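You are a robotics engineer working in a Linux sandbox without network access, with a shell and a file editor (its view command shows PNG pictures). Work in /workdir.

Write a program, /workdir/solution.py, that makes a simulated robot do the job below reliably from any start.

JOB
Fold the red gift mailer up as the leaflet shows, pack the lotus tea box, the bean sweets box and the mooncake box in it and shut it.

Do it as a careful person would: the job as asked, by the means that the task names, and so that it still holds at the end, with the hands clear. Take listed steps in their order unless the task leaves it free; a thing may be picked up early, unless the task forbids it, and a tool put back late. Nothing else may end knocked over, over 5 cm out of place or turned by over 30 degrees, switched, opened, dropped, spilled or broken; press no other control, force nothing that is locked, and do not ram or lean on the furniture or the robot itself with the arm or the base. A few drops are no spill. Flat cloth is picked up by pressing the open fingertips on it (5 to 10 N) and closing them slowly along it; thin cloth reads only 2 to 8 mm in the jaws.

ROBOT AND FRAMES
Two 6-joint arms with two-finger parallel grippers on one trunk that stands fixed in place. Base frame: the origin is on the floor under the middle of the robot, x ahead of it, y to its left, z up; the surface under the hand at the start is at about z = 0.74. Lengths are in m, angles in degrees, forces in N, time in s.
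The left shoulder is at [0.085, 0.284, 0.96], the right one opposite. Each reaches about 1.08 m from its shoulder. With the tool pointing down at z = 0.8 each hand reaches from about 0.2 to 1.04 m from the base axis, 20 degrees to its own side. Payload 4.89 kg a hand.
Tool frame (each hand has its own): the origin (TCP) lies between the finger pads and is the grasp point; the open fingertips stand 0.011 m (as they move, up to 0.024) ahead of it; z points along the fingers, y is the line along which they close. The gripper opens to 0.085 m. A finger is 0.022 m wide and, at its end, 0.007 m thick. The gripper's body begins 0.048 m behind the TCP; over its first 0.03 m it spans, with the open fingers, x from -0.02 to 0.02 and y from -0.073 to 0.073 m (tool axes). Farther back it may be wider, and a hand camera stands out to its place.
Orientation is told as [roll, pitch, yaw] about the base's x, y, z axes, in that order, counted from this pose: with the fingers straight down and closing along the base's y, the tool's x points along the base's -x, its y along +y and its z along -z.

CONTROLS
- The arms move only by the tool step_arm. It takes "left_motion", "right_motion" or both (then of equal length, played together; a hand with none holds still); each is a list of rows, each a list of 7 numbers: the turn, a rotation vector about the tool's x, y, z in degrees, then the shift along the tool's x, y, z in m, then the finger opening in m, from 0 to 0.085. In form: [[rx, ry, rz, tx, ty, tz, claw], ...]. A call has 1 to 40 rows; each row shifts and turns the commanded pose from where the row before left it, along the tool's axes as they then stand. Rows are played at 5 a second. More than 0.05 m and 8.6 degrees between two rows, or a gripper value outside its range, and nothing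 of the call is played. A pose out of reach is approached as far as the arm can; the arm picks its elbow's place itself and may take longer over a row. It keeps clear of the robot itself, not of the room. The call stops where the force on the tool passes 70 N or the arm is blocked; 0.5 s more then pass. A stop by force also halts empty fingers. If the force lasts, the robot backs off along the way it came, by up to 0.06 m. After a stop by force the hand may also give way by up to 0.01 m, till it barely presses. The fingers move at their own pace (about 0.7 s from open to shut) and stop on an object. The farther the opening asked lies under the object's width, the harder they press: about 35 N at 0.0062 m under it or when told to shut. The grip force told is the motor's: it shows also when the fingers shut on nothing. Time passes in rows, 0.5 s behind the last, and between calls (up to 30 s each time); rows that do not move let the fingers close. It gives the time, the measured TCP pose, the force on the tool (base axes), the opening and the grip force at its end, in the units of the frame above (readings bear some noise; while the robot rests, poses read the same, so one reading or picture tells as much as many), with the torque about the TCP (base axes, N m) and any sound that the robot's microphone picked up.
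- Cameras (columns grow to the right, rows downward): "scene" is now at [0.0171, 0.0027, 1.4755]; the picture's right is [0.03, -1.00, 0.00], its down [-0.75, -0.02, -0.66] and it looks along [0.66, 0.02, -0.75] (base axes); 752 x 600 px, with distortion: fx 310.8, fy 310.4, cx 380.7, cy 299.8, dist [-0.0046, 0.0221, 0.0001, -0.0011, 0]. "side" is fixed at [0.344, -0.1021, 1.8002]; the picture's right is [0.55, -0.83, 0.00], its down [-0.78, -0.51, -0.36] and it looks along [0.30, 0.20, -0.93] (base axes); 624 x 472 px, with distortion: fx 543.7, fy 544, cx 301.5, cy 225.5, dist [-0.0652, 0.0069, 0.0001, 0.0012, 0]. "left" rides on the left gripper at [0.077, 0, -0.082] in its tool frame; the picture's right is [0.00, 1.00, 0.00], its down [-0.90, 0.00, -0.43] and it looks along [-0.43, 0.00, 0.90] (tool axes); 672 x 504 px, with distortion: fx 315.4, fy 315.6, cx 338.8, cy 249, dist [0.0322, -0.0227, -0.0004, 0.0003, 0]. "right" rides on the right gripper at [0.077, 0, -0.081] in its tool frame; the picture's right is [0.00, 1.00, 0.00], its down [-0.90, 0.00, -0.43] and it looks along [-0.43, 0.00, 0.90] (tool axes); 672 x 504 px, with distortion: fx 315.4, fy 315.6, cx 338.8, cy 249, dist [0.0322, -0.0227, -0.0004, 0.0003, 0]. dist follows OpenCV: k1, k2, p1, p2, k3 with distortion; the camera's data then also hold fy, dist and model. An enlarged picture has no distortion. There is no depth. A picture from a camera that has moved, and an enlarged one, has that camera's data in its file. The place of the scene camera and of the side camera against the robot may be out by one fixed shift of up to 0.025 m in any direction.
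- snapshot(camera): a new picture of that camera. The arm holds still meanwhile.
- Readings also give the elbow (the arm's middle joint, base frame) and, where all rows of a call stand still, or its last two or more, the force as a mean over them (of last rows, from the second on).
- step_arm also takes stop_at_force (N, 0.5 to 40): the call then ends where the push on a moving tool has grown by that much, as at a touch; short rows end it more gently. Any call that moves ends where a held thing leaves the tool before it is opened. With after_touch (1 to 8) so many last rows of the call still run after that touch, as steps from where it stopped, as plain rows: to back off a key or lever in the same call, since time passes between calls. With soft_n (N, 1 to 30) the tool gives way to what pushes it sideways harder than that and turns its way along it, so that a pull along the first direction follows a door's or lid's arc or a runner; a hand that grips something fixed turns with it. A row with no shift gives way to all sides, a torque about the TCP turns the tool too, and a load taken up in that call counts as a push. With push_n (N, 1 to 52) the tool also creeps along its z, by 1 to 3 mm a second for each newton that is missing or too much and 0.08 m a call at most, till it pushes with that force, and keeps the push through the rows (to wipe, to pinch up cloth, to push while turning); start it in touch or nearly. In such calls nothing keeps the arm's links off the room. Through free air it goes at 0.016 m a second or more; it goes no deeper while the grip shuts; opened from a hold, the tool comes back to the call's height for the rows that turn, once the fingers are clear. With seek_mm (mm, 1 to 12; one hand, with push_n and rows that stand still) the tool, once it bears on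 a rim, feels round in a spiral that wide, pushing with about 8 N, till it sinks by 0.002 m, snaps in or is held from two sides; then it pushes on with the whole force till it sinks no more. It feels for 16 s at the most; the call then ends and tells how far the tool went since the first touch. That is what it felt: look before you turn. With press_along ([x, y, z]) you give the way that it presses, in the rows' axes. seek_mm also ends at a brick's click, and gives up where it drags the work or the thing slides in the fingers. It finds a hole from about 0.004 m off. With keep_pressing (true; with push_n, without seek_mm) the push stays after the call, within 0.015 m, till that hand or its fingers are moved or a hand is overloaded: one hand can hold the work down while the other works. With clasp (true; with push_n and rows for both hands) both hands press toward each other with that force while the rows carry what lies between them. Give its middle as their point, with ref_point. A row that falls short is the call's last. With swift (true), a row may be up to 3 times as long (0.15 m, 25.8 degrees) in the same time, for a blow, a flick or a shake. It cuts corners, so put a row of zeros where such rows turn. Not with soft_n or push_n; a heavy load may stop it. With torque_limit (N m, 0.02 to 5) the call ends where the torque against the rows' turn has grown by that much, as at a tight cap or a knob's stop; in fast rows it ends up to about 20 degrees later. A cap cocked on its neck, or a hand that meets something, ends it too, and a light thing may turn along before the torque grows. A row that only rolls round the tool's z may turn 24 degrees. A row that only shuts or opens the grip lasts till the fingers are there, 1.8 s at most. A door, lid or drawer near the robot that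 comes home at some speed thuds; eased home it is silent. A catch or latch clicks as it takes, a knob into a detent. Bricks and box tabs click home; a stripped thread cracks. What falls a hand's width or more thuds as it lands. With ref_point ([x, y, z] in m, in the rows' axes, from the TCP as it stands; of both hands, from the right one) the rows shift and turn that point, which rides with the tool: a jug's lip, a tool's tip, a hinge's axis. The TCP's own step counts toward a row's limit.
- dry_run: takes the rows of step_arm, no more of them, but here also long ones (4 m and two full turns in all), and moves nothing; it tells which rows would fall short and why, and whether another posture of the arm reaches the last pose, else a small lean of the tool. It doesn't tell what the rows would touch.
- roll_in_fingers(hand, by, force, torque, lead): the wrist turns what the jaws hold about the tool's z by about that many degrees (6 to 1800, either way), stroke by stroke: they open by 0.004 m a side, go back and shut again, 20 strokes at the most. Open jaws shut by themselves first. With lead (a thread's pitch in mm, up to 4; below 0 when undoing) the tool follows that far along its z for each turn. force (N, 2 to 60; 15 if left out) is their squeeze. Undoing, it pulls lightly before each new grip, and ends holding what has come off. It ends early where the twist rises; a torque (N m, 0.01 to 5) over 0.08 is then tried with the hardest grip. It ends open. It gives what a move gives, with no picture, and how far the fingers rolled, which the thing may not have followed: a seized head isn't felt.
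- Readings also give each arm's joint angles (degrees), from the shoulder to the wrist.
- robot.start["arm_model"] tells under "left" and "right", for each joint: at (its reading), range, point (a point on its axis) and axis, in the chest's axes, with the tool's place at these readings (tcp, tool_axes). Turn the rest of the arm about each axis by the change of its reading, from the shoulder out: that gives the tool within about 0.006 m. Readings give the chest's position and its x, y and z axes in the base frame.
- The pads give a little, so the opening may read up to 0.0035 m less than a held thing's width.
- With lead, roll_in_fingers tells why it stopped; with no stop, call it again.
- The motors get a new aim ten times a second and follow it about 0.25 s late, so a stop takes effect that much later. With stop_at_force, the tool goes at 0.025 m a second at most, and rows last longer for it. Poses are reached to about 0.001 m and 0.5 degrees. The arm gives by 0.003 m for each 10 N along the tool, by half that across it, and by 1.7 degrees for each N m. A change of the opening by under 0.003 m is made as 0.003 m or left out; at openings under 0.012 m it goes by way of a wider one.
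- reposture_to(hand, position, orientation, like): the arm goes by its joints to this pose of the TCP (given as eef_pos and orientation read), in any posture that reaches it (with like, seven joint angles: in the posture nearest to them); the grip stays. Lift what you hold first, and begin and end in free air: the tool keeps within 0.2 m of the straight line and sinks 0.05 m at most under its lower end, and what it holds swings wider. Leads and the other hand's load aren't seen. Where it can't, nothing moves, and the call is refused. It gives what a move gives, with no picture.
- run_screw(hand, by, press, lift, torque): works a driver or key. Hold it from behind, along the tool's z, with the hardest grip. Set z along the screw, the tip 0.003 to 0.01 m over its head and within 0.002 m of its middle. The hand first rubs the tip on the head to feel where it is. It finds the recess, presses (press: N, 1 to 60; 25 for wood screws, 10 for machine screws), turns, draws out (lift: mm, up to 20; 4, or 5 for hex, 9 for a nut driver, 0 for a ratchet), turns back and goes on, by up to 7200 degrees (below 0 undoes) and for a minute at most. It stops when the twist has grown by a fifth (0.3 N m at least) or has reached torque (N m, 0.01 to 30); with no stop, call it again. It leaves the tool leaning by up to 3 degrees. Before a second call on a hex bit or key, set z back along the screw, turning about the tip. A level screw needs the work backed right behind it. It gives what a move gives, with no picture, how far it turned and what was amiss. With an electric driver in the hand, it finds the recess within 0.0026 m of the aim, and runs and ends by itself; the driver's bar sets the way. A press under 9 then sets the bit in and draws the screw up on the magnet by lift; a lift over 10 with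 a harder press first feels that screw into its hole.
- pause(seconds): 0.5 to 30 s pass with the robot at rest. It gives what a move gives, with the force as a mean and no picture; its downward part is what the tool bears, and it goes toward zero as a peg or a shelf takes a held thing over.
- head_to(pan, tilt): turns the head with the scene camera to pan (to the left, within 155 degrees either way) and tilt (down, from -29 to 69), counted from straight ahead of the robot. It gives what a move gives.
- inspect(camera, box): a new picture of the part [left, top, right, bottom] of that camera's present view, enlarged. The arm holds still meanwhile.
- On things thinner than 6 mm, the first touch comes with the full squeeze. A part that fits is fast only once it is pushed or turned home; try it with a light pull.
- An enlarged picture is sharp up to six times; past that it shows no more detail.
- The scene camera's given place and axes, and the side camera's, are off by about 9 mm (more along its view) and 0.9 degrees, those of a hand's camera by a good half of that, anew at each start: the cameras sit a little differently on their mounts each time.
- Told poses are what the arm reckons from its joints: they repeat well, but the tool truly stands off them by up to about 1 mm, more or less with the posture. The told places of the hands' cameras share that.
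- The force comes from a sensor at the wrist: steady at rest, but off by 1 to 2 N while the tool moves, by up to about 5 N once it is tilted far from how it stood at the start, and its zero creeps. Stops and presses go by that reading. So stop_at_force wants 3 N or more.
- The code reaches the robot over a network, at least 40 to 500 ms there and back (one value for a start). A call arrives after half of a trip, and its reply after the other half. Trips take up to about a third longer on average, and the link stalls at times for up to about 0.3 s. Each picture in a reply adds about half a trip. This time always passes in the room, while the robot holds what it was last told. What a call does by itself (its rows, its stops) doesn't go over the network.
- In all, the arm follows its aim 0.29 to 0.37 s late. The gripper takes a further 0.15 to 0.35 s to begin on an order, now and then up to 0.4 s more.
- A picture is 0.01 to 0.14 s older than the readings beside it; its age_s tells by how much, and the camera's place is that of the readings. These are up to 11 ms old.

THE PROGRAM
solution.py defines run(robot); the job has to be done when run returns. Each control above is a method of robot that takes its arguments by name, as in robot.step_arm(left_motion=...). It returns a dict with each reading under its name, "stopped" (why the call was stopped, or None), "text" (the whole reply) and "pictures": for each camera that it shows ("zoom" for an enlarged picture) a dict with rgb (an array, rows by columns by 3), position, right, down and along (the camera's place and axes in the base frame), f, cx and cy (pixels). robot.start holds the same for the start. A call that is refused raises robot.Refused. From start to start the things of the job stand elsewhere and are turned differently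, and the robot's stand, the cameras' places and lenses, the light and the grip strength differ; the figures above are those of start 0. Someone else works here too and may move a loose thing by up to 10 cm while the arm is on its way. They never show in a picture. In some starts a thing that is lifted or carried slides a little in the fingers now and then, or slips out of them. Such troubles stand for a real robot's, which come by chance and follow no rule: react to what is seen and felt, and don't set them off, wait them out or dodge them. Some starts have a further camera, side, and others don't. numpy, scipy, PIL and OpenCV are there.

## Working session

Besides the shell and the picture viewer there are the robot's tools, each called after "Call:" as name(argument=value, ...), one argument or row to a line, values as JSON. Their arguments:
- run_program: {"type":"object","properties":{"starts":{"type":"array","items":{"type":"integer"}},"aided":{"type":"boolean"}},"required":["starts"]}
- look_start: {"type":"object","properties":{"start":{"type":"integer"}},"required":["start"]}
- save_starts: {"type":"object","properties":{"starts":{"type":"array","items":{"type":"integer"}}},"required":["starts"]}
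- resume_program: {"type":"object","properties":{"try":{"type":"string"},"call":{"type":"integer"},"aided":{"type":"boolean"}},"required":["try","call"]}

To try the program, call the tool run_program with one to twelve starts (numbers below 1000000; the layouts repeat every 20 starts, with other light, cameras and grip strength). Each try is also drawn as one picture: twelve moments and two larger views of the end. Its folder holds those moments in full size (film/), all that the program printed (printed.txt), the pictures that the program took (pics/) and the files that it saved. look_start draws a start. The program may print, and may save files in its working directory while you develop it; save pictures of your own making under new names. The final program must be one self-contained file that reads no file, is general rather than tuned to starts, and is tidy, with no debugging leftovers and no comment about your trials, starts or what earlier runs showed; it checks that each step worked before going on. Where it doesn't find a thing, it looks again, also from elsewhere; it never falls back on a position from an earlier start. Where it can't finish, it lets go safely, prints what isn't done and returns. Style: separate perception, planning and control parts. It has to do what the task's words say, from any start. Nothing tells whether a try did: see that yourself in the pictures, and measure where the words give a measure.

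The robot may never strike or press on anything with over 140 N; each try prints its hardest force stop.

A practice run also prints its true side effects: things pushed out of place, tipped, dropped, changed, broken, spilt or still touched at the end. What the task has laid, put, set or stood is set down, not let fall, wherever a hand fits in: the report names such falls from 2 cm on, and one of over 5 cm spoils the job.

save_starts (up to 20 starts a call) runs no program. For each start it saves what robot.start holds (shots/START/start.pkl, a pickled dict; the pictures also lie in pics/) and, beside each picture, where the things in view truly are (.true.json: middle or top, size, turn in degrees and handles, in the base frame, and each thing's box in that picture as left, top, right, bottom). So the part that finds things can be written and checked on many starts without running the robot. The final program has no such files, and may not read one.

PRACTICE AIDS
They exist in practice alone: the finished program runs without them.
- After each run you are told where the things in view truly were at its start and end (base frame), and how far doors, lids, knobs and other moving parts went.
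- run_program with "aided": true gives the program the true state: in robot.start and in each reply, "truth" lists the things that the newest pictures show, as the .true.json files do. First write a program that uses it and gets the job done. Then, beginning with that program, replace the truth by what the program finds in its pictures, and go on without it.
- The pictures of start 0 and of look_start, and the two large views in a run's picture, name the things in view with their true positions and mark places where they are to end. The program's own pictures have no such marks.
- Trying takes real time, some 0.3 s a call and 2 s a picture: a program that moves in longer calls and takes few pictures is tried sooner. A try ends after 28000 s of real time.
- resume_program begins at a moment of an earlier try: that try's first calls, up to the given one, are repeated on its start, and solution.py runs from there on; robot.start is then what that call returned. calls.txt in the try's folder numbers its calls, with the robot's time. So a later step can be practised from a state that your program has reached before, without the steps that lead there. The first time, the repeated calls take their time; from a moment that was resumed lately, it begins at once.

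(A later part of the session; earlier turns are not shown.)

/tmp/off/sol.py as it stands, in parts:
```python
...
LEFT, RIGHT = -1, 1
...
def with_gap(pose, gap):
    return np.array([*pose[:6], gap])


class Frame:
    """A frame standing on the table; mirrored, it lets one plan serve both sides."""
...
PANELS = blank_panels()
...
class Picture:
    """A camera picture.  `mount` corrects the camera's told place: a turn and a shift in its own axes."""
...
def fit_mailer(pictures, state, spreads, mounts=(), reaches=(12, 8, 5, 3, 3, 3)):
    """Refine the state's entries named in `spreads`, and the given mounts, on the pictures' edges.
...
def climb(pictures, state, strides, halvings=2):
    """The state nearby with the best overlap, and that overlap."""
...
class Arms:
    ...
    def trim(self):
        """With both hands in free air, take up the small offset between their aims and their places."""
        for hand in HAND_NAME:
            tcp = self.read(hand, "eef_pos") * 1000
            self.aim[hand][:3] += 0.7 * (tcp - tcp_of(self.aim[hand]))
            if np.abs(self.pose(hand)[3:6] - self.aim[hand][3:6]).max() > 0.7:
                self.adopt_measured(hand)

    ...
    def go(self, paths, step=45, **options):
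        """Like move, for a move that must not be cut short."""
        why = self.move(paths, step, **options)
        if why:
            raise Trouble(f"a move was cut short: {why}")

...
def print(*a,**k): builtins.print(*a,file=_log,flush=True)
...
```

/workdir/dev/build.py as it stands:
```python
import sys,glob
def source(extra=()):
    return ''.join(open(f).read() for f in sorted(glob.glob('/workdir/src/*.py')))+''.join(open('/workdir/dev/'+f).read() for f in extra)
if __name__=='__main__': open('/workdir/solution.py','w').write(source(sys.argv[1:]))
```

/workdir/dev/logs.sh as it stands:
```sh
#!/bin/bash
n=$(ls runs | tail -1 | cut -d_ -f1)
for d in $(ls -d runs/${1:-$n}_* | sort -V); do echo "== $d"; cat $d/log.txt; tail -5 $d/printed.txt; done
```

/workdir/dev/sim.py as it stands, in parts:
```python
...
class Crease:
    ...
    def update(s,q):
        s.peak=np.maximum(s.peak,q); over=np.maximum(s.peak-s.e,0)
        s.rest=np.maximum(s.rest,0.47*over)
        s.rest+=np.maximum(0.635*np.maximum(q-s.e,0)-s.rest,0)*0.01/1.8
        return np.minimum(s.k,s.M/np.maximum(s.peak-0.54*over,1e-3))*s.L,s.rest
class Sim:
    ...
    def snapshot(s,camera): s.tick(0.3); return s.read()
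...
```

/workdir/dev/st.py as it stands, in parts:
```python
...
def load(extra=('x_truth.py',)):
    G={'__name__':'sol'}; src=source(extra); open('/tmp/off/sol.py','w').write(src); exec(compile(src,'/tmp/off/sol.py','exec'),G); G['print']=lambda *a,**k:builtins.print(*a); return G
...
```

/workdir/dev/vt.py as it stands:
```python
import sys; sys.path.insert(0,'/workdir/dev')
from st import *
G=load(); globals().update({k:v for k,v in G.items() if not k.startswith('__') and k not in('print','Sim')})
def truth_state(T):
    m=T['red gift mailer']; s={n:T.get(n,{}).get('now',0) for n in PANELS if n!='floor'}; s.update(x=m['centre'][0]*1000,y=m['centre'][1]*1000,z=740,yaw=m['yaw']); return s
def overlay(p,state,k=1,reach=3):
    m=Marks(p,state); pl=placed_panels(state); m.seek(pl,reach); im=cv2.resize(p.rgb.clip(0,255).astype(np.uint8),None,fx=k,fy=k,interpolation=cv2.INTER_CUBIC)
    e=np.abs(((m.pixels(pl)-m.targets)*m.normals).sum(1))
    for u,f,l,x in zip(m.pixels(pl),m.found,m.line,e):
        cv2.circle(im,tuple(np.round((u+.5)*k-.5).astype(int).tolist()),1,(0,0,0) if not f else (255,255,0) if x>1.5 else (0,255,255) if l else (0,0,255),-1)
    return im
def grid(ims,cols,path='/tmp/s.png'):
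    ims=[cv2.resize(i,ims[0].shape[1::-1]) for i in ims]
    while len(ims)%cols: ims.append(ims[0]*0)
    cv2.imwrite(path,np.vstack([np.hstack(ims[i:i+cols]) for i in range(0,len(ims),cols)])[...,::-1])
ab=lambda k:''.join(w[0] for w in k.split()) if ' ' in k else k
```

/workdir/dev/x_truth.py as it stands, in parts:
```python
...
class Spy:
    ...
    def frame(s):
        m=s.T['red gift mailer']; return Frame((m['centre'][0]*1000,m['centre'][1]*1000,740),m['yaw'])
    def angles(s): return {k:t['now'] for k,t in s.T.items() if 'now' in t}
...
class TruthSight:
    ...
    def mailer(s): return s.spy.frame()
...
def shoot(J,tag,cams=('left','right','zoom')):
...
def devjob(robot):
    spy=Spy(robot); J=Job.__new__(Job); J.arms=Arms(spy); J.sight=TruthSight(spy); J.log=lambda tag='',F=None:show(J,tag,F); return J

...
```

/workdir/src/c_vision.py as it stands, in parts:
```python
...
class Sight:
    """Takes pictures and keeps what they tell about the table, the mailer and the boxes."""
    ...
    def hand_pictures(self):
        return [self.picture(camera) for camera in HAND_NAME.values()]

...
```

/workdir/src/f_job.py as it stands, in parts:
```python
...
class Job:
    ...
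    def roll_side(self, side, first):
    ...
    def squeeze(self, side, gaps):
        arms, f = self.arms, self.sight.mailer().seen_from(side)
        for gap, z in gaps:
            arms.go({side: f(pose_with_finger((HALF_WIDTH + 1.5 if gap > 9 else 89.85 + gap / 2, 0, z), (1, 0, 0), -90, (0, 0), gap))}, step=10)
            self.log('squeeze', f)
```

```bash
cd /workdir; cat > dev/x3.py <<'E'
def run(robot):
    J=devjob(robot); J.arms.trim(); J.log('!')
    try:
        J.roll_side(RIGHT,'fw')
        shoot(J,'sq',('left',))
        J.squeeze(RIGHT,((8,22),(8,18),(4,18),(4,14)))
        shoot(J,'sq',('left',))
        a=J.arms; a.go({RIGHT:with_gap(a.aim[RIGHT],30)}); J.log('open!')
    except Trouble as e: J.log('TROUBLE '+str(e))
E
python3 dev/build.py x_truth.py x3.py
```

```text
(no output)
```

Call:
resume_program(
  try="016_start18",
  call=86,
  aided=true,
)

```text
start 18: the program ran to its end; ended at 211 s after 1 calls; force stops 0; side effects: none; picture: runs/017_start18/film.png
truly, at the start (base frame, m): red gift mailer middle [0.619, -0.025, 0.741], turned -83.0 degrees; lotus tea box middle [0.548, -0.388, 0.75], turned -63.0 degrees; red gift mailer inside top [0.623, -0.024, 0.743], turned -83.0 degrees; bean sweets box middle [0.614, 0.307, 0.749], turned -77.0 degrees; mooncake box middle [0.768, 0.234, 0.751], turned -139.0 degrees; red gift mailer right inner wall middle [0.642, -0.218, 0.741], turned to 0.0 degrees (shut 90.0, open 0.0); red gift mailer right wall top middle [0.638, -0.184, 0.741], turned to 0.0 degrees (shut 90.0, open 0.0); red gift mailer left inner wall middle [0.597, 0.168, 0.741], turned to 0.0 degrees (shut 90.0, open 0.0); red gift mailer right outer wall middle [0.634, -0.149, 0.741],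 turned to -0.0 degrees (shut 90.0, open 0.0); red gift mailer right front ear middle [0.547, -0.149, 0.741], turned to -0.0 degrees (shut 90.0, open 0.0); red gift mailer left wall top middle [0.601, 0.134, 0.741], turned to 0.0 degrees (shut 90.0, open 0.0); red gift mailer right back ear middle [0.719, -0.129, 0.741], turned to 0.0 degrees (shut 90.0, open 0.0); red gift mailer left outer wall middle [0.605, 0.099, 0.741], turned to -0.0 degrees (shut 90.0, open 0.0); red gift mailer left front ear middle [0.52, 0.079, 0.741], turned to -0.0 degrees (shut 90.0, open 0.0); red gift mailer left back ear middle [0.692, 0.1, 0.741], turned to 0.0 degrees (shut 90.0, open 0.0); red gift mailer right lid wing middle [0.805, -0.109, 0.741], turned to 0.0 degrees (shut 90.0, open 0.0)
truly, at the end (base frame, m): red gift mailer middle [0.581, -0.001, 0.741], turned -85.0 degrees; lotus tea box middle [0.548, -0.388, 0.75], turned -63.0 degrees; red gift mailer inside top [0.585, 0.0, 0.743], turned -85.0 degrees; bean sweets box middle [0.614, 0.307, 0.749], turned -77.0 degrees; mooncake box middle [0.768, 0.234, 0.751], turned -139.0 degrees; red gift mailer left front ear middle [0.533, 0.087, 0.777], turned to 85.2 degrees (shut 90.0, open 0.0); red gift mailer front wall middle [0.517, -0.007, 0.772], turned to 75.4 degrees (shut 90.0, open 0.0); red gift mailer right front ear middle [0.55, -0.097, 0.777], turned to 82.9 degrees (shut 90.0, open 0.0); red gift mailer left outer wall middle [0.569, 0.124, 0.742], turned to 0.0 degrees (shut 90.0, open 0.0); red gift mailer left wall top middle [0.566, 0.159, 0.742], turned to 0.0 degrees (shut 90.0, open 0.0); red gift mailer right lid wing middle [0.684, -0.097, 0.854], turned to 0.0 degrees (shut 90.0, open 0.0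); red gift mailer left inner wall middle [0.563, 0.193, 0.742], turned to 0.0 degrees (shut 90.0, open 0.0); red gift mailer right wall top middle [0.596, -0.16, 0.742], turned to -0.0 degrees (shut 90.0, open 0.0); red gift mailer right inner wall middle [0.599, -0.194, 0.742], turned to -0.0 degrees (shut 90.0, open 0.0); red gift mailer right back ear middle [0.632, -0.089, 0.778], turned to 82.7 degrees (shut 90.0, open 0.0); red gift mailer right outer wall middle [0.593, -0.125, 0.742], turned to 0.0 degrees (shut 90.0, open 0.0)
truly, parts that move: red gift mailer right inner wall turns from 90 (shut) to 0 (open) degrees: 0 at the start, 0 to 0 on the way, -0 at the end; red gift mailer right wall top turns from 90 (shut) to 0 (open) degrees: 0 at the start, 0 to 0 on the way, -0 at the end; red gift mailer left inner wall turns from 90 (shut) to 0 (open) degrees: 0 at the start, 0 to 0 on the way, 0 at the end; red gift mailer right outer wall turns from 90 (shut) to 0 (open) degrees: -0 at the start, -0 to -0 on the way, 0 at the end; red gift mailer right front ear turns from 90 (shut) to 0 (open) degrees: -0 at the start, -0 to 83.1 on the way, 82.9 at the end; red gift mailer left wall top turns from 90 (shut) to 0 (open) degrees: 0 at the start, 0 to 0 on the way, 0 at the end; red gift mailer right back ear turns from 90 (shut) to 0 (open) degrees: 0 at the start, 0 to 82.8 on the way, 82.7 at the end; red gift mailer left outer wall turns from 90 (shut) to 0 (open) degrees: -0 at the start, -0 to -0 on the way, 0 at the end
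```

```bash
cd /workdir; bash dev/logs.sh
```

```text
== runs/017_start18
#0 ! t207 L -170,-60,170.1 F-0,0,1 w85 | R 170,-59,170.1 F0,-0,0 w85 @201,-1,-85 rfe83 lfe85 lbe83 rbe83
#1 TROUBLE a move was cut short: out of reach t211 L -110,-138,66.9 F-4,-1,2 w45 | R 170,-59,169.9 F0,-1,0 w85 @201,-1,-85 fw75 left hand out of reach, approached as far as the arm can: row 15 (row 15: the arm would meet the robot's body; short by 0.011 m and 7.0 degrees)
```

```bash
cd /workdir; sed -i "s/J=devjob(robot); J.arms.trim(); J.log('!')/J=devjob(robot); J.arms.trim(); shoot(J,'0',('left','right','scene')); J.log('!')/" dev/x3.py; python3 dev/build.py x_truth.py x3.py
```

```text
(no output)
```

Call:
resume_program(
  try="016_start18",
  call=86,
  aided=true,
)

```text
start 18: the program ran to its end; ended at 214 s after 4 calls; force stops 0; side effects: none; picture: runs/018_start18/film.png
truly, at the start (base frame, m): red gift mailer middle [0.619, -0.025, 0.741], turned -83.0 degrees; lotus tea box middle [0.548, -0.388, 0.75], turned -63.0 degrees; red gift mailer inside top [0.623, -0.024, 0.743], turned -83.0 degrees; bean sweets box middle [0.614, 0.307, 0.749], turned -77.0 degrees; mooncake box middle [0.768, 0.234, 0.751], turned -139.0 degrees; red gift mailer right inner wall middle [0.642, -0.218, 0.741], turned to 0.0 degrees (shut 90.0, open 0.0); red gift mailer right wall top middle [0.638, -0.184, 0.741], turned to 0.0 degrees (shut 90.0, open 0.0); red gift mailer left inner wall middle [0.597, 0.168, 0.741], turned to 0.0 degrees (shut 90.0, open 0.0); red gift mailer right outer wall middle [0.634, -0.149, 0.741], turned to -0.0 degrees (shut 90.0, open 0.0); red gift mailer right front ear middle [0.547, -0.149, 0.741], turned to -0.0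 degrees (shut 90.0, open 0.0); red gift mailer left wall top middle [0.601, 0.134, 0.741], turned to 0.0 degrees (shut 90.0, open 0.0); red gift mailer right back ear middle [0.719, -0.129, 0.741], turned to 0.0 degrees (shut 90.0, open 0.0); red gift mailer left outer wall middle [0.605, 0.099, 0.741], turned to -0.0 degrees (shut 90.0, open 0.0); red gift mailer left front ear middle [0.52, 0.079, 0.741], turned to -0.0 degrees (shut 90.0, open 0.0); red gift mailer left back ear middle [0.692, 0.1, 0.741], turned to 0.0 degrees (shut 90.0, open 0.0); red gift mailer right lid wing middle [0.805, -0.109, 0.741], turned to 0.0 degrees (shut 90.0, open 0.0)
truly, at the end (base frame, m): red gift mailer middle [0.581, -0.001, 0.741], turned -85.0 degrees; lotus tea box middle [0.548, -0.388, 0.75], turned -63.0 degrees; red gift mailer inside top [0.585, 0.0, 0.743], turned -85.0 degrees; bean sweets box middle [0.614, 0.307, 0.749], turned -77.0 degrees; mooncake box middle [0.768, 0.234, 0.751], turned -139.0 degrees; red gift mailer left front ear middle [0.533, 0.087, 0.777], turned to 85.2 degrees (shut 90.0, open 0.0); red gift mailer front wall middle [0.517, -0.007, 0.772], turned to 75.4 degrees (shut 90.0, open 0.0); red gift mailer right front ear middle [0.55, -0.097, 0.777], turned to 82.9 degrees (shut 90.0, open 0.0); red gift mailer left outer wall middle [0.569, 0.124, 0.742], turned to 0.0 degrees (shut 90.0, open 0.0); red gift mailer left wall top middle [0.566, 0.159, 0.742], turned to 0.0 degrees (shut 90.0, open 0.0); red gift mailer right lid wing middle [0.684, -0.097, 0.854], turned to 0.0 degrees (shut 90.0, open 0.0); red gift mailer left inner wall middle [0.563, 0.193, 0.742], turned to 0.0 degrees (shut 90.0, open 0.0); red gift mailer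 right wall top middle [0.596, -0.16, 0.742], turned to -0.0 degrees (shut 90.0, open 0.0); red gift mailer right inner wall middle [0.599, -0.194, 0.742], turned to -0.0 degrees (shut 90.0, open 0.0); red gift mailer right back ear middle [0.632, -0.089, 0.778], turned to 82.7 degrees (shut 90.0, open 0.0); red gift mailer right outer wall middle [0.593, -0.125, 0.742], turned to 0.0 degrees (shut 90.0, open 0.0)
truly, parts that move: red gift mailer right inner wall turns from 90 (shut) to 0 (open) degrees: 0 at the start, 0 to 0 on the way, -0 at the end; red gift mailer right wall top turns from 90 (shut) to 0 (open) degrees: 0 at the start, 0 to 0 on the way, -0 at the end; red gift mailer left inner wall turns from 90 (shut) to 0 (open) degrees: 0 at the start, 0 to 0 on the way, 0 at the end; red gift mailer right outer wall turns from 90 (shut) to 0 (open) degrees: -0 at the start, -0 to -0 on the way, 0 at the end; red gift mailer right front ear turns from 90 (shut) to 0 (open) degrees: -0 at the start, -0 to 82.9 on the way, 82.9 at the end; red gift mailer left wall top turns from 90 (shut) to 0 (open) degrees: 0 at the start, 0 to 0 on the way, 0 at the end; red gift mailer right back ear turns from 90 (shut) to 0 (open) degrees: 0 at the start, 0 to 82.7 on the way, 82.7 at the end; red gift mailer left outer wall turns from 90 (shut) to 0 (open) degrees: -0 at the start, -0 to -0 on the way, 0 at the end
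```

```bash
cd /workdir; bash dev/logs.sh
```

```text
== runs/018_start18
#3 ! t207 L -170,-60,170.1 F-0,0,1 w85 | R 170,-59,170.1 F0,-0,0 w85 @201,-1,-85 rfe83 lfe85 lbe83 rbe83
#4 TROUBLE a move was cut short: out of reach t214 L -109,-139,66.8 F-5,-1,2 w45 | R 170,-59,169.9 F0,-1,-0 w85 @201,-1,-85 fw75 left hand out of reach, approached as far as the arm can: row 15 (row 15: the arm would meet the robot's body; short by 0.011 m and 7.0 degrees)
```

```bash
cd /workdir; cat > /tmp/v1.py <<'E'
import sys; sys.path.insert(0,'/workdir/dev')
from vt import *
M=pickle.load(open('/workdir/runs/014_start18/mounts.pkl','rb')); ims=[]
for f,over in [('014_start18/look_036_sb',{'back wall':76}),('014_start18/look_049_sb',{}),('014_start18/look_065_sb',{}),('016_start18/look_025_sb',{})]:
    d=pickle.load(open(f'/workdir/runs/{f}.pkl','rb')); P=[Picture(c,d['pics'][c],M[c]) for c in('left','right')]; T=truth_state(d['truth']); s=dict(T)
    rs=np.random.default_rng(0); keys=[k for k in PANELS if k!='floor' and (T[k]>20 or k in('lid','tuck flap') and T['back wall']>20)]
    for k in keys+['x','y']: s[k]+=rs.normal()*4
    s['yaw']+=1.5; t=time.time()
    s=climb(P,s,{'x':6,'y':6,'yaw':2,**{k:4 for k in keys}},1)[1]
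    sup=fit_mailer(P,s,{'x':5,'y':5,'yaw':2,**{k:6 for k in keys}})
    print(f,round(time.time()-t,2),{ab(k):round(s[k]-T[k],1) for k in ['x','y','yaw']+keys}); print('   ',{ab(k):tuple(v.tolist()) for k,v in sup.items()})
    if '025' in f or '049' in f: ims+=[overlay(p,s) for p in P]
grid(ims,2)
E
python3 /tmp/v1.py
```

```text
014_start18/look_036_sb 0.18 {'x': np.float64(-0.8), 'y': np.float64(0.0), 'yaw': np.float64(0.6), 'bw': np.float64(-0.4), 'lid': np.float64(0.8), 'tf': np.float64(-2.7)}
    {'floor': (40, 31), 'fw': (78, 76), 'bw': (0, 0), 'lid': (14, 6), 'tf': (63, 19), 'lfe': (44, 44), 'lbe': (44, 44), 'llw': (74, 59), 'low': (11, 10), 'lwt': (5, 4), 'liw': (110, 98), 'rfe': (44, 44), 'rbe': (44, 44), 'rlw': (74, 54), 'row': (12, 11), 'rwt': (5, 4), 'riw': (110, 102)}
014_start18/look_049_sb 0.19 {'x': np.float64(-0.9), 'y': np.float64(0.4), 'yaw': np.float64(-0.0), 'fw': np.float64(0.6), 'bw': np.float64(-0.8), 'lid': np.float64(0.8), 'tf': np.float64(-0.5)}
    {'floor': (132, 122), 'fw': (76, 76), 'bw': (0, 0), 'lid': (14, 5), 'tf': (61, 20), 'lfe': (19, 19), 'lbe': (44, 44), 'llw': (74, 60), 'low': (36, 35), 'lwt': (4, 3), 'liw': (101, 87), 'rfe': (19, 19), 'rbe': (44, 44), 'rlw': (74, 53), 'row': (36, 35), 'rwt': (4, 3), 'riw': (101, 93)}
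014_start18/look_065_sb 0.27 {'x': np.float64(-0.2), 'y': np.float64(-0.3), 'yaw': np.float64(-0.1), 'fw': np.float64(0.1), 'bw': np.float64(-0.1), 'lid': np.float64(0.2), 'tf': np.float64(-1.3), 'rfe': np.float64(0.8), 'rbe': np.float64(0.1)}
    {'floor': (30, 22), 'fw': (74, 72), 'bw': (15, 15), 'lid': (14, 5), 'tf': (56, 18), 'lfe': (16, 14), 'lbe': (44, 44), 'llw': (74, 60), 'low': (37, 35), 'lwt': (4, 3), 'liw': (98, 88), 'rfe': (39, 23), 'rbe': (41, 38), 'rlw': (75, 56), 'row': (45, 45), 'rwt': (3, 2), 'riw': (108, 98)}
016_start18/look_025_sb 0.2 {'x': np.float64(-0.4), 'y': np.float64(0.5), 'yaw': np.float64(0.4), 'fw': np.float64(0.2), 'bw': np.float64(0.0), 'lid': np.float64(-0.2), 'tf': np.float64(0.1), 'lfe': np.float64(1.0), 'lbe': np.float64(0.4), 'rfe': np.float64(1.2), 'rbe': np.float64(0.2)}
    {'floor': (22, 11), 'fw': (66, 59), 'bw': (30, 30), 'lid': (14, 4), 'tf': (54, 15), 'lfe': (45, 22), 'lbe': (42, 40), 'llw': (75, 57), 'low': (45, 45), 'lwt': (2, 2), 'liw': (104, 88), 'rfe': (43, 26), 'rbe': (41, 39), 'rlw': (75, 54), 'row': (45, 45), 'rwt': (2, 2), 'riw': (103, 94)}
```

View /tmp/s.png

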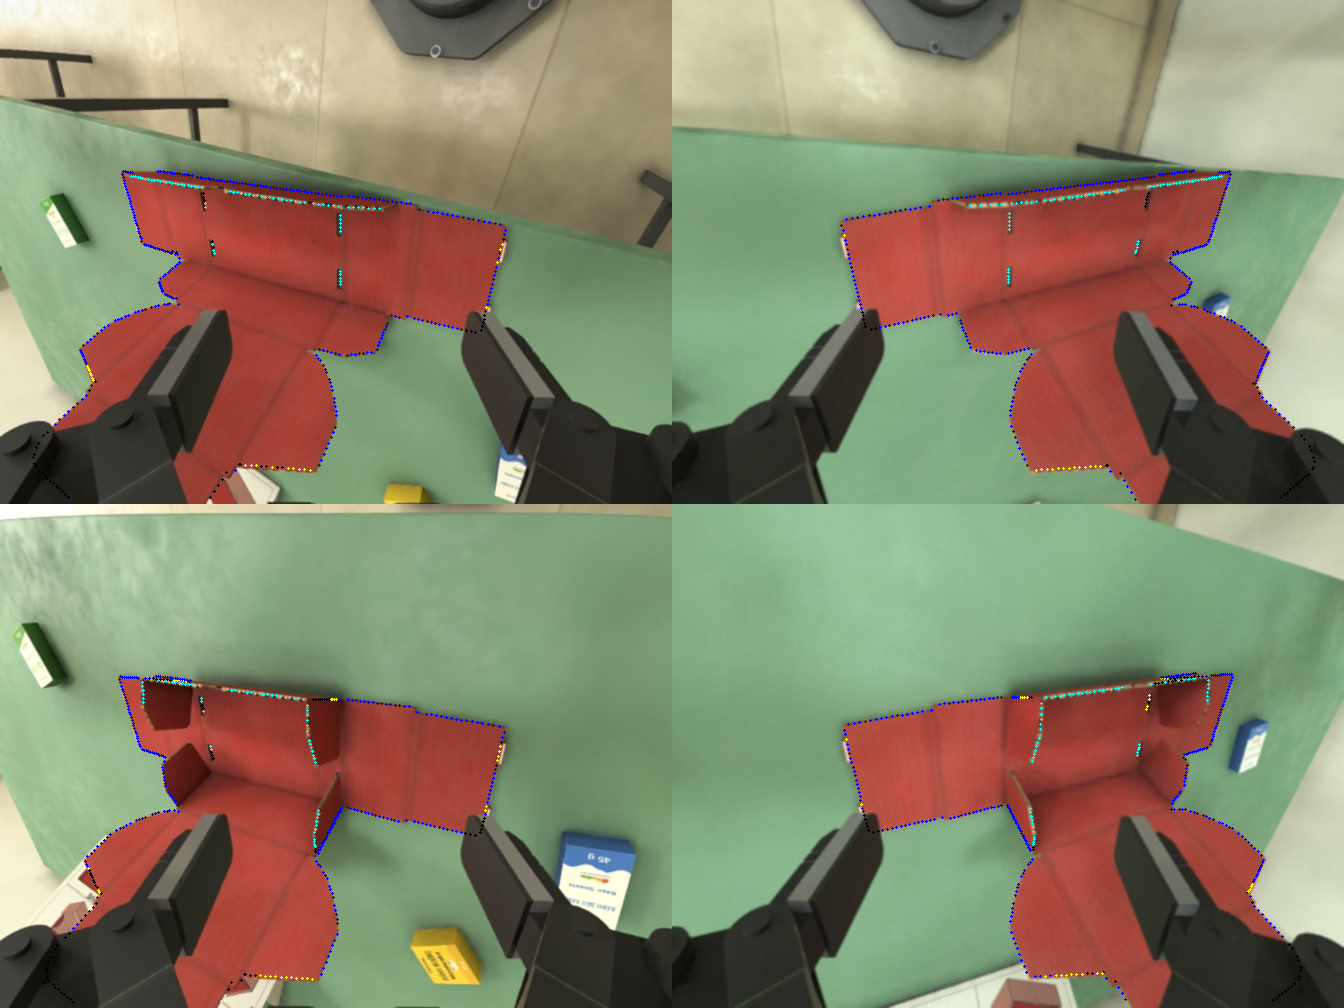

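```bash
cd /workdir; cat >> src/c_vision.py <<'E'

    def look(self, expected=None):
        """Follow the mailer with both hand cameras; `expected` holds the angles of newly folded creases."""
        expected = expected or {}
        pictures = self.hand_pictures()
        state = {**self.state, **expected}
        loose = [name for name in PANELS if state.get(name) or name in expected]
        state = climb(pictures, state, {"x": 6, "y": 6, "yaw": 2, **dict.fromkeys(expected, 6)}, 1)[1]
        support = fit_mailer(pictures, state, {"x": 5, "y": 5, "yaw": 2, **dict.fromkeys(loose, 6)})
        self.state = state
        return sum(support.values())
E
cat >> dev/x_truth.py <<'E'

def visjob(robot,**state):
    """vision-driven job, from a known rough state"""
    J=devjob(robot); spy=J.arms.robot; J.arms.trim()
    if type(spy.r).__name__=='Sim': J.sight.look=lambda e=None:0; return J
    J.sight=V=Sight(spy); V.table=Frame((380.5,0,740),-90); V.state['z']=740.8
    V.mounts['left'][:]=[-0.3,0.2,0.3,-2.7,1.0,-0.9]; V.mounts['right'][:]=[0.4,-0.5,0.8,3.5,0.2,0.4]
    F=spy.frame(); V.state.update(x=F.origin[0],y=F.origin[1],yaw=F.yaw)
    ab=lambda k:''.join(w[0] for w in k.split()) if k!='lid' else k
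    V.state.update({k:state[ab(k)] for k in PANELS if k!='floor' and ab(k) in state})
    look=V.look; hp=V.hand_pictures
    def pics():
        R={c:spy.snapshot(camera=c)['pictures'][c] for c in('left','right')}
        pickle.dump(dict(pics=R,truth=dict(spy.T),state=dict(V.state),mounts=V.mounts),open(f'look_{spy.n:03d}.pkl','wb'))
        return [Picture(c,R[c],V.mounts[c]) for c in R]
    def lk(*a):
        r=look(*a); F=spy.frame(); A=spy.angles()
        print('  look',r,(V.mailer().origin-F.origin).round(1)[:2],round(V.state['yaw']-F.yaw,1),' '.join(f"{ab(k)}{v:.0f}"+(f"({A[k]:.0f})" if k in spy.seen else '') for k,v in V.state.items() if k in PANELS and v)); return r
    V.look=lk; V.hand_pictures=pics; V.look(); return J
E
sed -i "s/J=devjob(robot); J.arms.trim(); shoot.*/J=visjob(robot,fw=76,bw=72,lid=1,tf=1,lfe=83,rfe=83,lbe=83,rbe=83)/" dev/x3.py; python3 dev/build.py x_truth.py x3.py
```

```text
(no output)
```

Call:
resume_program(
  try="016_start18",
  call=86,
  aided=true,
)

```text
start 18: the program ran to its end; ended at 256 s after 26 calls; force stops 0; side effects: gift box front is still touched; gift box right inner is still touched; picture: runs/019_start18/film.png
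truly, at the start (base frame, m): red gift mailer middle [0.619, -0.025, 0.741], turned -83.0 degrees; lotus tea box middle [0.548, -0.388, 0.75], turned -63.0 degrees; red gift mailer inside top [0.623, -0.024, 0.743], turned -83.0 degrees; bean sweets box middle [0.614, 0.307, 0.749], turned -77.0 degrees; mooncake box middle [0.768, 0.234, 0.751], turned -139.0 degrees; red gift mailer right inner wall middle [0.642, -0.218, 0.741], turned to 0.0 degrees (shut 90.0, open 0.0); red gift mailer right wall top middle [0.638, -0.184, 0.741], turned to 0.0 degrees (shut 90.0, open 0.0); red gift mailer left inner wall middle [0.597, 0.168, 0.741], turned to 0.0 degrees (shut 90.0, open 0.0); red gift mailer right outer wall middle [0.634, -0.149, 0.741], turned to -0.0 degrees (shut 90.0, open 0.0); red gift mailer right front ear middle [0.547, -0.149, 0.741], turned to -0.0 degrees (shut 90.0, open 0.0); red gift mailer left wall top middle [0.601, 0.134, 0.741], turned to 0.0 degrees (shut 90.0, open 0.0); red gift mailer right back ear middle [0.719, -0.129, 0.741], turned to 0.0 degrees (shut 90.0, open 0.0); red gift mailer left outer wall middle [0.605, 0.099, 0.741], turned to -0.0 degrees (shut 90.0, open 0.0); red gift mailer left front ear middle [0.52, 0.079, 0.741], turned to -0.0 degrees (shut 90.0, open 0.0); red gift mailer left back ear middle [0.692, 0.1, 0.741], turned to 0.0 degrees (shut 90.0, open 0.0); red gift mailer right lid wing middle [0.805, -0.109, 0.741], turned to 0.0 degrees (shut 90.0, open 0.0)
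truly, at the end (base frame, m): red gift mailer middle [0.58, -0.002, 0.742], turned -85.0 degrees; lotus tea box middle [0.548, -0.388, 0.75], turned -63.0 degrees; red gift mailer inside top [0.584, -0.002, 0.743], turned -85.0 degrees; bean sweets box middle [0.614, 0.307, 0.749], turned -77.0 degrees; mooncake box middle [0.768, 0.234, 0.751], turned -139.0 degrees; red gift mailer right inner wall middle [0.587, -0.079, 0.78], turned to 111.2 degrees (shut 90.0, open 0.0); red gift mailer right outer wall middle [0.588, -0.096, 0.773], turned to 89.4 degrees (shut 90.0, open 0.0); red gift mailer right wall top middle [0.588, -0.093, 0.807], turned to 47.2 degrees (shut 90.0, open 0.0); red gift mailer right front ear middle [0.557, -0.095, 0.772], turned to 89.5 degrees (shut 90.0, open 0.0); red gift mailer right back ear middle [0.627, -0.089, 0.776], turned to 89.3 degrees (shut 90.0, open 0.0); red gift mailer front wall middle [0.524, -0.007, 0.773], turned to 89.6 degrees (shut 90.0, open 0.0); red gift mailer left front ear middle [0.54, 0.086, 0.772], turned to 85.1 degrees (shut 90.0, open 0.0); red gift mailer back wall middle [0.643, 0.003, 0.772], turned to 77.3 degrees (shut 90.0, open 0.0); red gift mailer left back ear middle [0.611, 0.094, 0.776], turned to 82.8 degrees (shut 90.0, open 0.0); red gift mailer right lid wing middle [0.672, -0.1, 0.857], turned to 0.0 degrees (shut 90.0, open 0.0); red gift mailer left outer wall middle [0.569, 0.122, 0.742], turned to 0.6 degrees (shut 90.0, open 0.0)
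truly, parts that move: red gift mailer right inner wall turns from 90 (shut) to 0 (open) degrees: 0 at the start, 0 to 119.7 on the way, 111.2 at the end; red gift mailer right wall top turns from 90 (shut) to 0 (open) degrees: 0 at the start, 0 to 61.4 on the way, 47.2 at the end; red gift mailer left inner wall turns from 90 (shut) to 0 (open) degrees: 0 at the start, 0 to 0 on the way, 0 at the end; red gift mailer right outer wall turns from 90 (shut) to 0 (open) degrees: -0 at the start, -0 to 90.4 on the way, 89.4 at the end; red gift mailer right front ear turns from 90 (shut) to 0 (open) degrees: -0 at the start, -0 to 90.1 on the way, 89.5 at the end; red gift mailer left wall top turns from 90 (shut) to 0 (open) degrees: 0 at the start, 0 to 0.1 on the way, 0.1 at the end; red gift mailer right back ear turns from 90 (shut) to 0 (open) degrees: 0 at the start, 0 to 99.7 on the way, 89.3 at the end; red gift mailer left outer wall turns from 90 (shut) to 0 (open) degrees: -0 at the start, -0 to 5.8 on the way, 0.6 at the end
```

```bash
cd /workdir; bash dev/logs.sh
```

```text
== runs/019_start18
  look [806 669] [-0.8  0.3] 0.4 fw76 bw72 lid-1 tf1 lfe86(85) lbe83(83) rfe84(83) rbe83(83)
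#4 pinch t216 L -30,-57,34.2 F-0,0,4 w3 | R 170,-60,169.4 F0,0,0 w85 @200,-1,-85 rfe83 lfe85 lbe83 rbe83 fw90 bw72
#5 aside t219 L -30,-57,34.3 F-1,-0,2 w3 | R 241,-1,9.2 F2,-2,2 @200,0,-85 
#6 tilt t221 L -34,-58,40.6 F0,-0,2 w3 | R 241,-1,9.6 F1,-2,2 @199,0,-85 tilt6 low6
#8 under t224 L -30,-57,34.5 F-1,-0,2 w3 | R 191,-1,52.9 F2,-1,1 @200,-1,-85 rwt8 riw7 low1 row28
#9 lift t226 L -30,-57,34.5 F-1,0,2 w3 | R 164,-0,85.4 F2,-1,0 w24 @200,0,-85 rfe87 row55
#10 lift t229 L -31,-57,34.3 F-1,-1,1 w3 | R 124,-0,107.8 F2,-1,0 w60 @200,0,-85 rfe89 rbe87 row84
#11 over t230 L -31,-57,34.3 F-4,-2,3 w3 | R 102,-0,86.8 F3,0,1 w60 @199,0,-85 rwt19 riw13 rbe92 row90
#12 over t232 L -31,-57,34.3 F-2,-0,-0 w3 | R 88,-0,78.0 F2,0,2 w60 @200,0,-85 rwt46 rbe95
#13 over t234 L -31,-57,34.3 F-1,0,1 w3 | R 79,-0,65.0 F1,-1,3 w60 @200,0,-85 rwt61 riw26 rbe100
#14 over t236 L -30,-57,34.3 F-1,1,-0 w3 | R 78,-0,53.8 F0,-0,3 w61 @200,0,-84 rwt54 riw55 rbe98
#15 over t237 L -30,-57,34.2 F1,1,2 w3 | R 84,0,44.0 F-2,-0,6 w62 @200,0,-84 rwt45 riw84 rbe94
#16 squeeze t239 L -30,-57,34.2 F-2,1,0 w3 | R 73,-0,34.8 F4,-1,15 w48 @200,0,-85 rwt36 riw102 rbe92
#17 squeeze t242 L -30,-57,34.2 F-1,2,-1 w3 | R 77,-0,34.7 F2,-2,21 w37 @200,0,-84 riw113 rbe89
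#18 squeeze t243 L -30,-57,34.3 F1,1,0 w3 | R 81,0,36.2 F-4,-6,29 w27 @200,0,-84 
#19 squeeze t245 L -29,-57,34.7 F3,2,2 w3 | R 82,0,35.6 F-14,-4,28 w26 @200,0,-84 
#21 squeeze t246 L -29,-57,34.8 F5,3,2 w3 | R 83,1,34.6 F-15,-3,25 w25 @201,-1,-85 riw115
#22 squeeze t248 L -29,-57,34.4 F5,3,-0 w3 | R 85,0,33.1 F-10,-2,30 w22 @201,-1,-85 rwt41 bw74
#23 squeeze t250 L -29,-57,34.3 F5,3,0 w3 | R 86,0,31.6 F-8,-3,28 w20 @201,-2,-85 rwt44 riw116
#24 squeeze t252 L -29,-57,34.1 F4,3,-1 w3 | R 88,0,29.1 F2,-6,34 w14 @201,-2,-85 rwt51 riw120 bw75
#26 open! t256 L -29,-57,34.8 F6,2,0 w3 | R 85,1,20.9 F-8,-2,12 w31 @200,-2,-85 rfe90 lfe85 rwt47 riw111 lbe83 rbe89 row89 fw90 bw77
```

```bash
cd /workdir; cat > dev/x3.py <<'E'
def run(robot):
    J=visjob(robot,fw=76,bw=72,lid=1,tf=1,lfe=83,rfe=83,lbe=83,rbe=83)
    try:
        J.roll_side(RIGHT,True)
        J.squeeze(RIGHT,((8,22),(8,19),(4,19)))
        shoot(J,'sq',('left',))
        a=J.arms; a.go({RIGHT:with_gap(a.aim[RIGHT],30)}); J.log('open!')
    except Trouble as e: J.log('TROUBLE '+str(e))
E
python3 dev/build.py x_truth.py x3.py
```

```text
(no output)
```

Call:
resume_program(
  try="016_start18",
  call=86,
  aided=true,
)

```text
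start 18: the program ran to its end; ended at 274 s after 33 calls; force stops 0; side effects: gift box left front ear is still touched; gift box left back ear is still touched; picture: runs/020_start18/film.png
truly, at the start (base frame, m): red gift mailer middle [0.619, -0.025, 0.741], turned -83.0 degrees; lotus tea box middle [0.548, -0.388, 0.75], turned -63.0 degrees; red gift mailer inside top [0.623, -0.024, 0.743], turned -83.0 degrees; bean sweets box middle [0.614, 0.307, 0.749], turned -77.0 degrees; mooncake box middle [0.768, 0.234, 0.751], turned -139.0 degrees; red gift mailer right inner wall middle [0.642, -0.218, 0.741], turned to 0.0 degrees (shut 90.0, open 0.0); red gift mailer right wall top middle [0.638, -0.184, 0.741], turned to 0.0 degrees (shut 90.0, open 0.0); red gift mailer left inner wall middle [0.597, 0.168, 0.741], turned to 0.0 degrees (shut 90.0, open 0.0); red gift mailer right outer wall middle [0.634, -0.149, 0.741], turned to -0.0 degrees (shut 90.0, open 0.0); red gift mailer right front ear middle [0.547, -0.149, 0.741], turned to -0.0 degrees (shut 90.0, open 0.0); red gift mailer left wall top middle [0.601, 0.134, 0.741], turned to 0.0 degrees (shut 90.0, open 0.0); red gift mailer right back ear middle [0.719, -0.129, 0.741], turned to 0.0 degrees (shut 90.0, open 0.0); red gift mailer left outer wall middle [0.605, 0.099, 0.741], turned to -0.0 degrees (shut 90.0, open 0.0); red gift mailer left front ear middle [0.52, 0.079, 0.741], turned to -0.0 degrees (shut 90.0, open 0.0); red gift mailer left back ear middle [0.692, 0.1, 0.741], turned to 0.0 degrees (shut 90.0, open 0.0); red gift mailer right lid wing middle [0.805, -0.109, 0.741], turned to 0.0 degrees (shut 90.0, open 0.0)
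truly, at the end (base frame, m): red gift mailer middle [0.581, 0.0, 0.742], turned -85.0 degrees; lotus tea box middle [0.548, -0.388, 0.75], turned -63.0 degrees; red gift mailer inside top [0.585, 0.0, 0.743], turned -85.0 degrees; bean sweets box middle [0.614, 0.307, 0.749], turned -77.0 degrees; mooncake box middle [0.768, 0.234, 0.751], turned -139.0 degrees; red gift mailer right inner wall middle [0.589, -0.086, 0.775], turned to 98.6 degrees (shut 90.0, open 0.0); red gift mailer right outer wall middle [0.589, -0.093, 0.773], turned to 89.6 degrees (shut 90.0, open 0.0); red gift mailer right wall top middle [0.589, -0.09, 0.805], turned to 80.6 degrees (shut 90.0, open 0.0); red gift mailer left front ear middle [0.54, 0.086, 0.772], turned to 89.8 degrees (shut 90.0, open 0.0); red gift mailer right front ear middle [0.557, -0.093, 0.772], turned to 89.5 degrees (shut 90.0, open 0.0); red gift mailer right back ear middle [0.622, -0.087, 0.773], turned to 89.5 degrees (shut 90.0, open 0.0); red gift mailer left back ear middle [0.605, 0.093, 0.773], turned to 89.7 degrees (shut 90.0, open 0.0); red gift mailer left outer wall middle [0.569, 0.124, 0.742], turned to 0.7 degrees (shut 90.0, open 0.0); red gift mailer left wall top middle [0.566, 0.159, 0.742], turned to 0.1 degrees (shut 90.0, open 0.0); red gift mailer right lid wing middle [0.654, -0.099, 0.86], turned to 0.0 degrees (shut 90.0, open 0.0); red gift mailer left lid wing middle [0.634, 0.111, 0.86], turned to 0.0 degrees (shut 90.0, open 0.0)
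truly, parts that move: red gift mailer right inner wall turns from 90 (shut) to 0 (open) degrees: 0 at the start, 0 to 101.2 on the way, 98.6 at the end; red gift mailer right wall top turns from 90 (shut) to 0 (open) degrees: 0 at the start, 0 to 99.1 on the way, 80.6 at the end; red gift mailer left inner wall turns from 90 (shut) to 0 (open) degrees: 0 at the start, 0 to 0.1 on the way, 0.1 at the end; red gift mailer right outer wall turns from 90 (shut) to 0 (open) degrees: -0 at the start, -0 to 90.4 on the way, 89.6 at the end; red gift mailer right front ear turns from 90 (shut) to 0 (open) degrees: -0 at the start, -0 to 90 on the way, 89.5 at the end; red gift mailer left wall top turns from 90 (shut) to 0 (open) degrees: 0 at the start, 0 to 0.1 on the way, 0.1 at the end; red gift mailer right back ear turns from 90 (shut) to 0 (open) degrees: 0 at the start, 0 to 90 on the way, 89.5 at the end; red gift mailer left outer wall turns from 90 (shut) to 0 (open) degrees: -0 at the start, -0 to 5.8 on the way, 0.7 at the end
```

```bash
cd /workdir; bash dev/logs.sh
```

```text
== runs/020_start18
  look [806 669] [-0.8  0.3] 0.4 fw76 bw72 lid-1 tf1 lfe86(85) lbe83(83) rfe84(83) rbe83(83)
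#6 ears t216 L -170,-58,169.3 F-0,0,1 w85 | R 91,2,62.3 F0,0,7 w70 @201,-1,-85 rfe83 lfe85 lbe83 rbe83 fw77 bw74
#7 ears t218 L -170,-58,169.3 F-0,0,1 w85 | R 91,2,59.6 F1,0,6 w61 @201,-1,-85 fw83 bw80
#8 ears t220 L -170,-58,169.3 F-0,0,1 w85 | R 92,1,58.7 F1,0,5 w55 @201,-1,-85 fw86 bw83
#9 ears t222 L -170,-58,169.3 F0,0,0 w85 | R 91,1,56.8 F1,0,6 w46 @201,-1,-85 fw89 bw87 lid-3
#10 ears t228 L -170,-58,169.3 F-1,0,1 w85 | R 91,1,56.5 F1,-0,7 w43 @201,-1,-85 
#11 ears t229 L -170,-58,169.3 F-0,0,1 w85 | R 91,1,55.6 F1,-0,6 w37 @201,-1,-85 
#13 pinch t235 L -91,7,16.0 F-1,-0,0 w3 | R 91,0,55.9 F0,-0,7 w37 @201,0,-85 lfe89 lbe89
#14 aside t240 L -91,7,16.0 F-2,-0,1 w3 | R 241,-1,9.8 F2,-2,2 @201,0,-85 lid-2
#15 tilt t242 L -92,7,16.5 F-1,-0,1 w3 | R 241,-1,10.1 F2,-2,1 @201,0,-85 tilt6 low6
#17 under t245 L -90,7,16.3 F-2,0,0 w3 | R 191,-0,53.4 F2,-2,1 @201,-1,-85 tilt1 rwt8 riw7 low1 row26
#18 lift t248 L -90,6,16.0 F-3,0,1 w3 | R 165,-0,86.0 F2,-1,0 w24 @201,0,-84 tilt1 row54
#19 lift t250 L -90,6,16.0 F-3,0,0 w3 | R 125,-0,107.8 F1,-1,1 w60 @201,0,-84 rfe89 row83
#20 over t252 L -91,6,15.9 F-3,0,0 w3 | R 102,-1,87.2 F3,-1,1 w60 @201,1,-85 rwt18 riw13 rbe90 row90
#21 over t253 L -91,6,15.9 F-3,1,0 w3 | R 89,0,78.7 F2,-0,2 w60 @201,1,-85 rwt45
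#22 over t255 L -91,6,15.8 F-2,1,0 w3 | R 78,-0,64.6 F1,-0,2 w60 @200,1,-85 rwt74
#23 over t257 L -90,6,15.8 F-2,1,0 w3 | R 79,-0,52.4 F0,-0,2 w60 @200,0,-85 rwt94 riw11
#24 over t259 L -90,6,15.9 F-0,0,0 w3 | R 85,-1,42.6 F-2,1,2 w60 @200,0,-85 rwt99 riw24
#25 squeeze t261 L -90,6,15.8 F-1,0,0 w3 | R 71,-1,29.4 F-0,-0,1 w46 @200,0,-85 riw34
#26 squeeze t262 L -91,6,15.8 F-3,0,0 w3 | R 78,-0,25.1 F1,-0,3 w30 @200,0,-85 riw51
#27 squeeze t264 L -90,6,15.9 F-0,-0,0 w3 | R 84,-1,24.2 F-3,0,3 w22 @200,-1,-85 rwt97 riw64
#28 squeeze t266 L -90,6,15.9 F1,0,0 w3 | R 87,-0,25.2 F-2,-0,5 w17 @201,-2,-85 rwt78 riw91
#29 squeeze t268 L -90,6,16.0 F-1,0,1 w3 | R 90,-1,24.8 F-1,-1,5 w10 @200,0,-85 riw101
#30 squeeze t270 L -90,6,16.0 F-1,-0,1 w3 | R 90,-0,23.5 F-0,-1,9 w10 @200,0,-85 rwt80 heard: click, click
#31 squeeze t271 L -90,6,16.0 F-2,-0,1 w3 | R 90,-0,23.1 F-1,-1,8 w10 @200,0,-85 
#33 open! t274 L -90,5,16.8 F-2,0,1 w3 | R 90,-1,21.2 F-0,-0,0 w30 @201,0,-85 rfe90 lfe90 rwt81 riw99 lbe90 rbe90 row90 fw89 bw87
```

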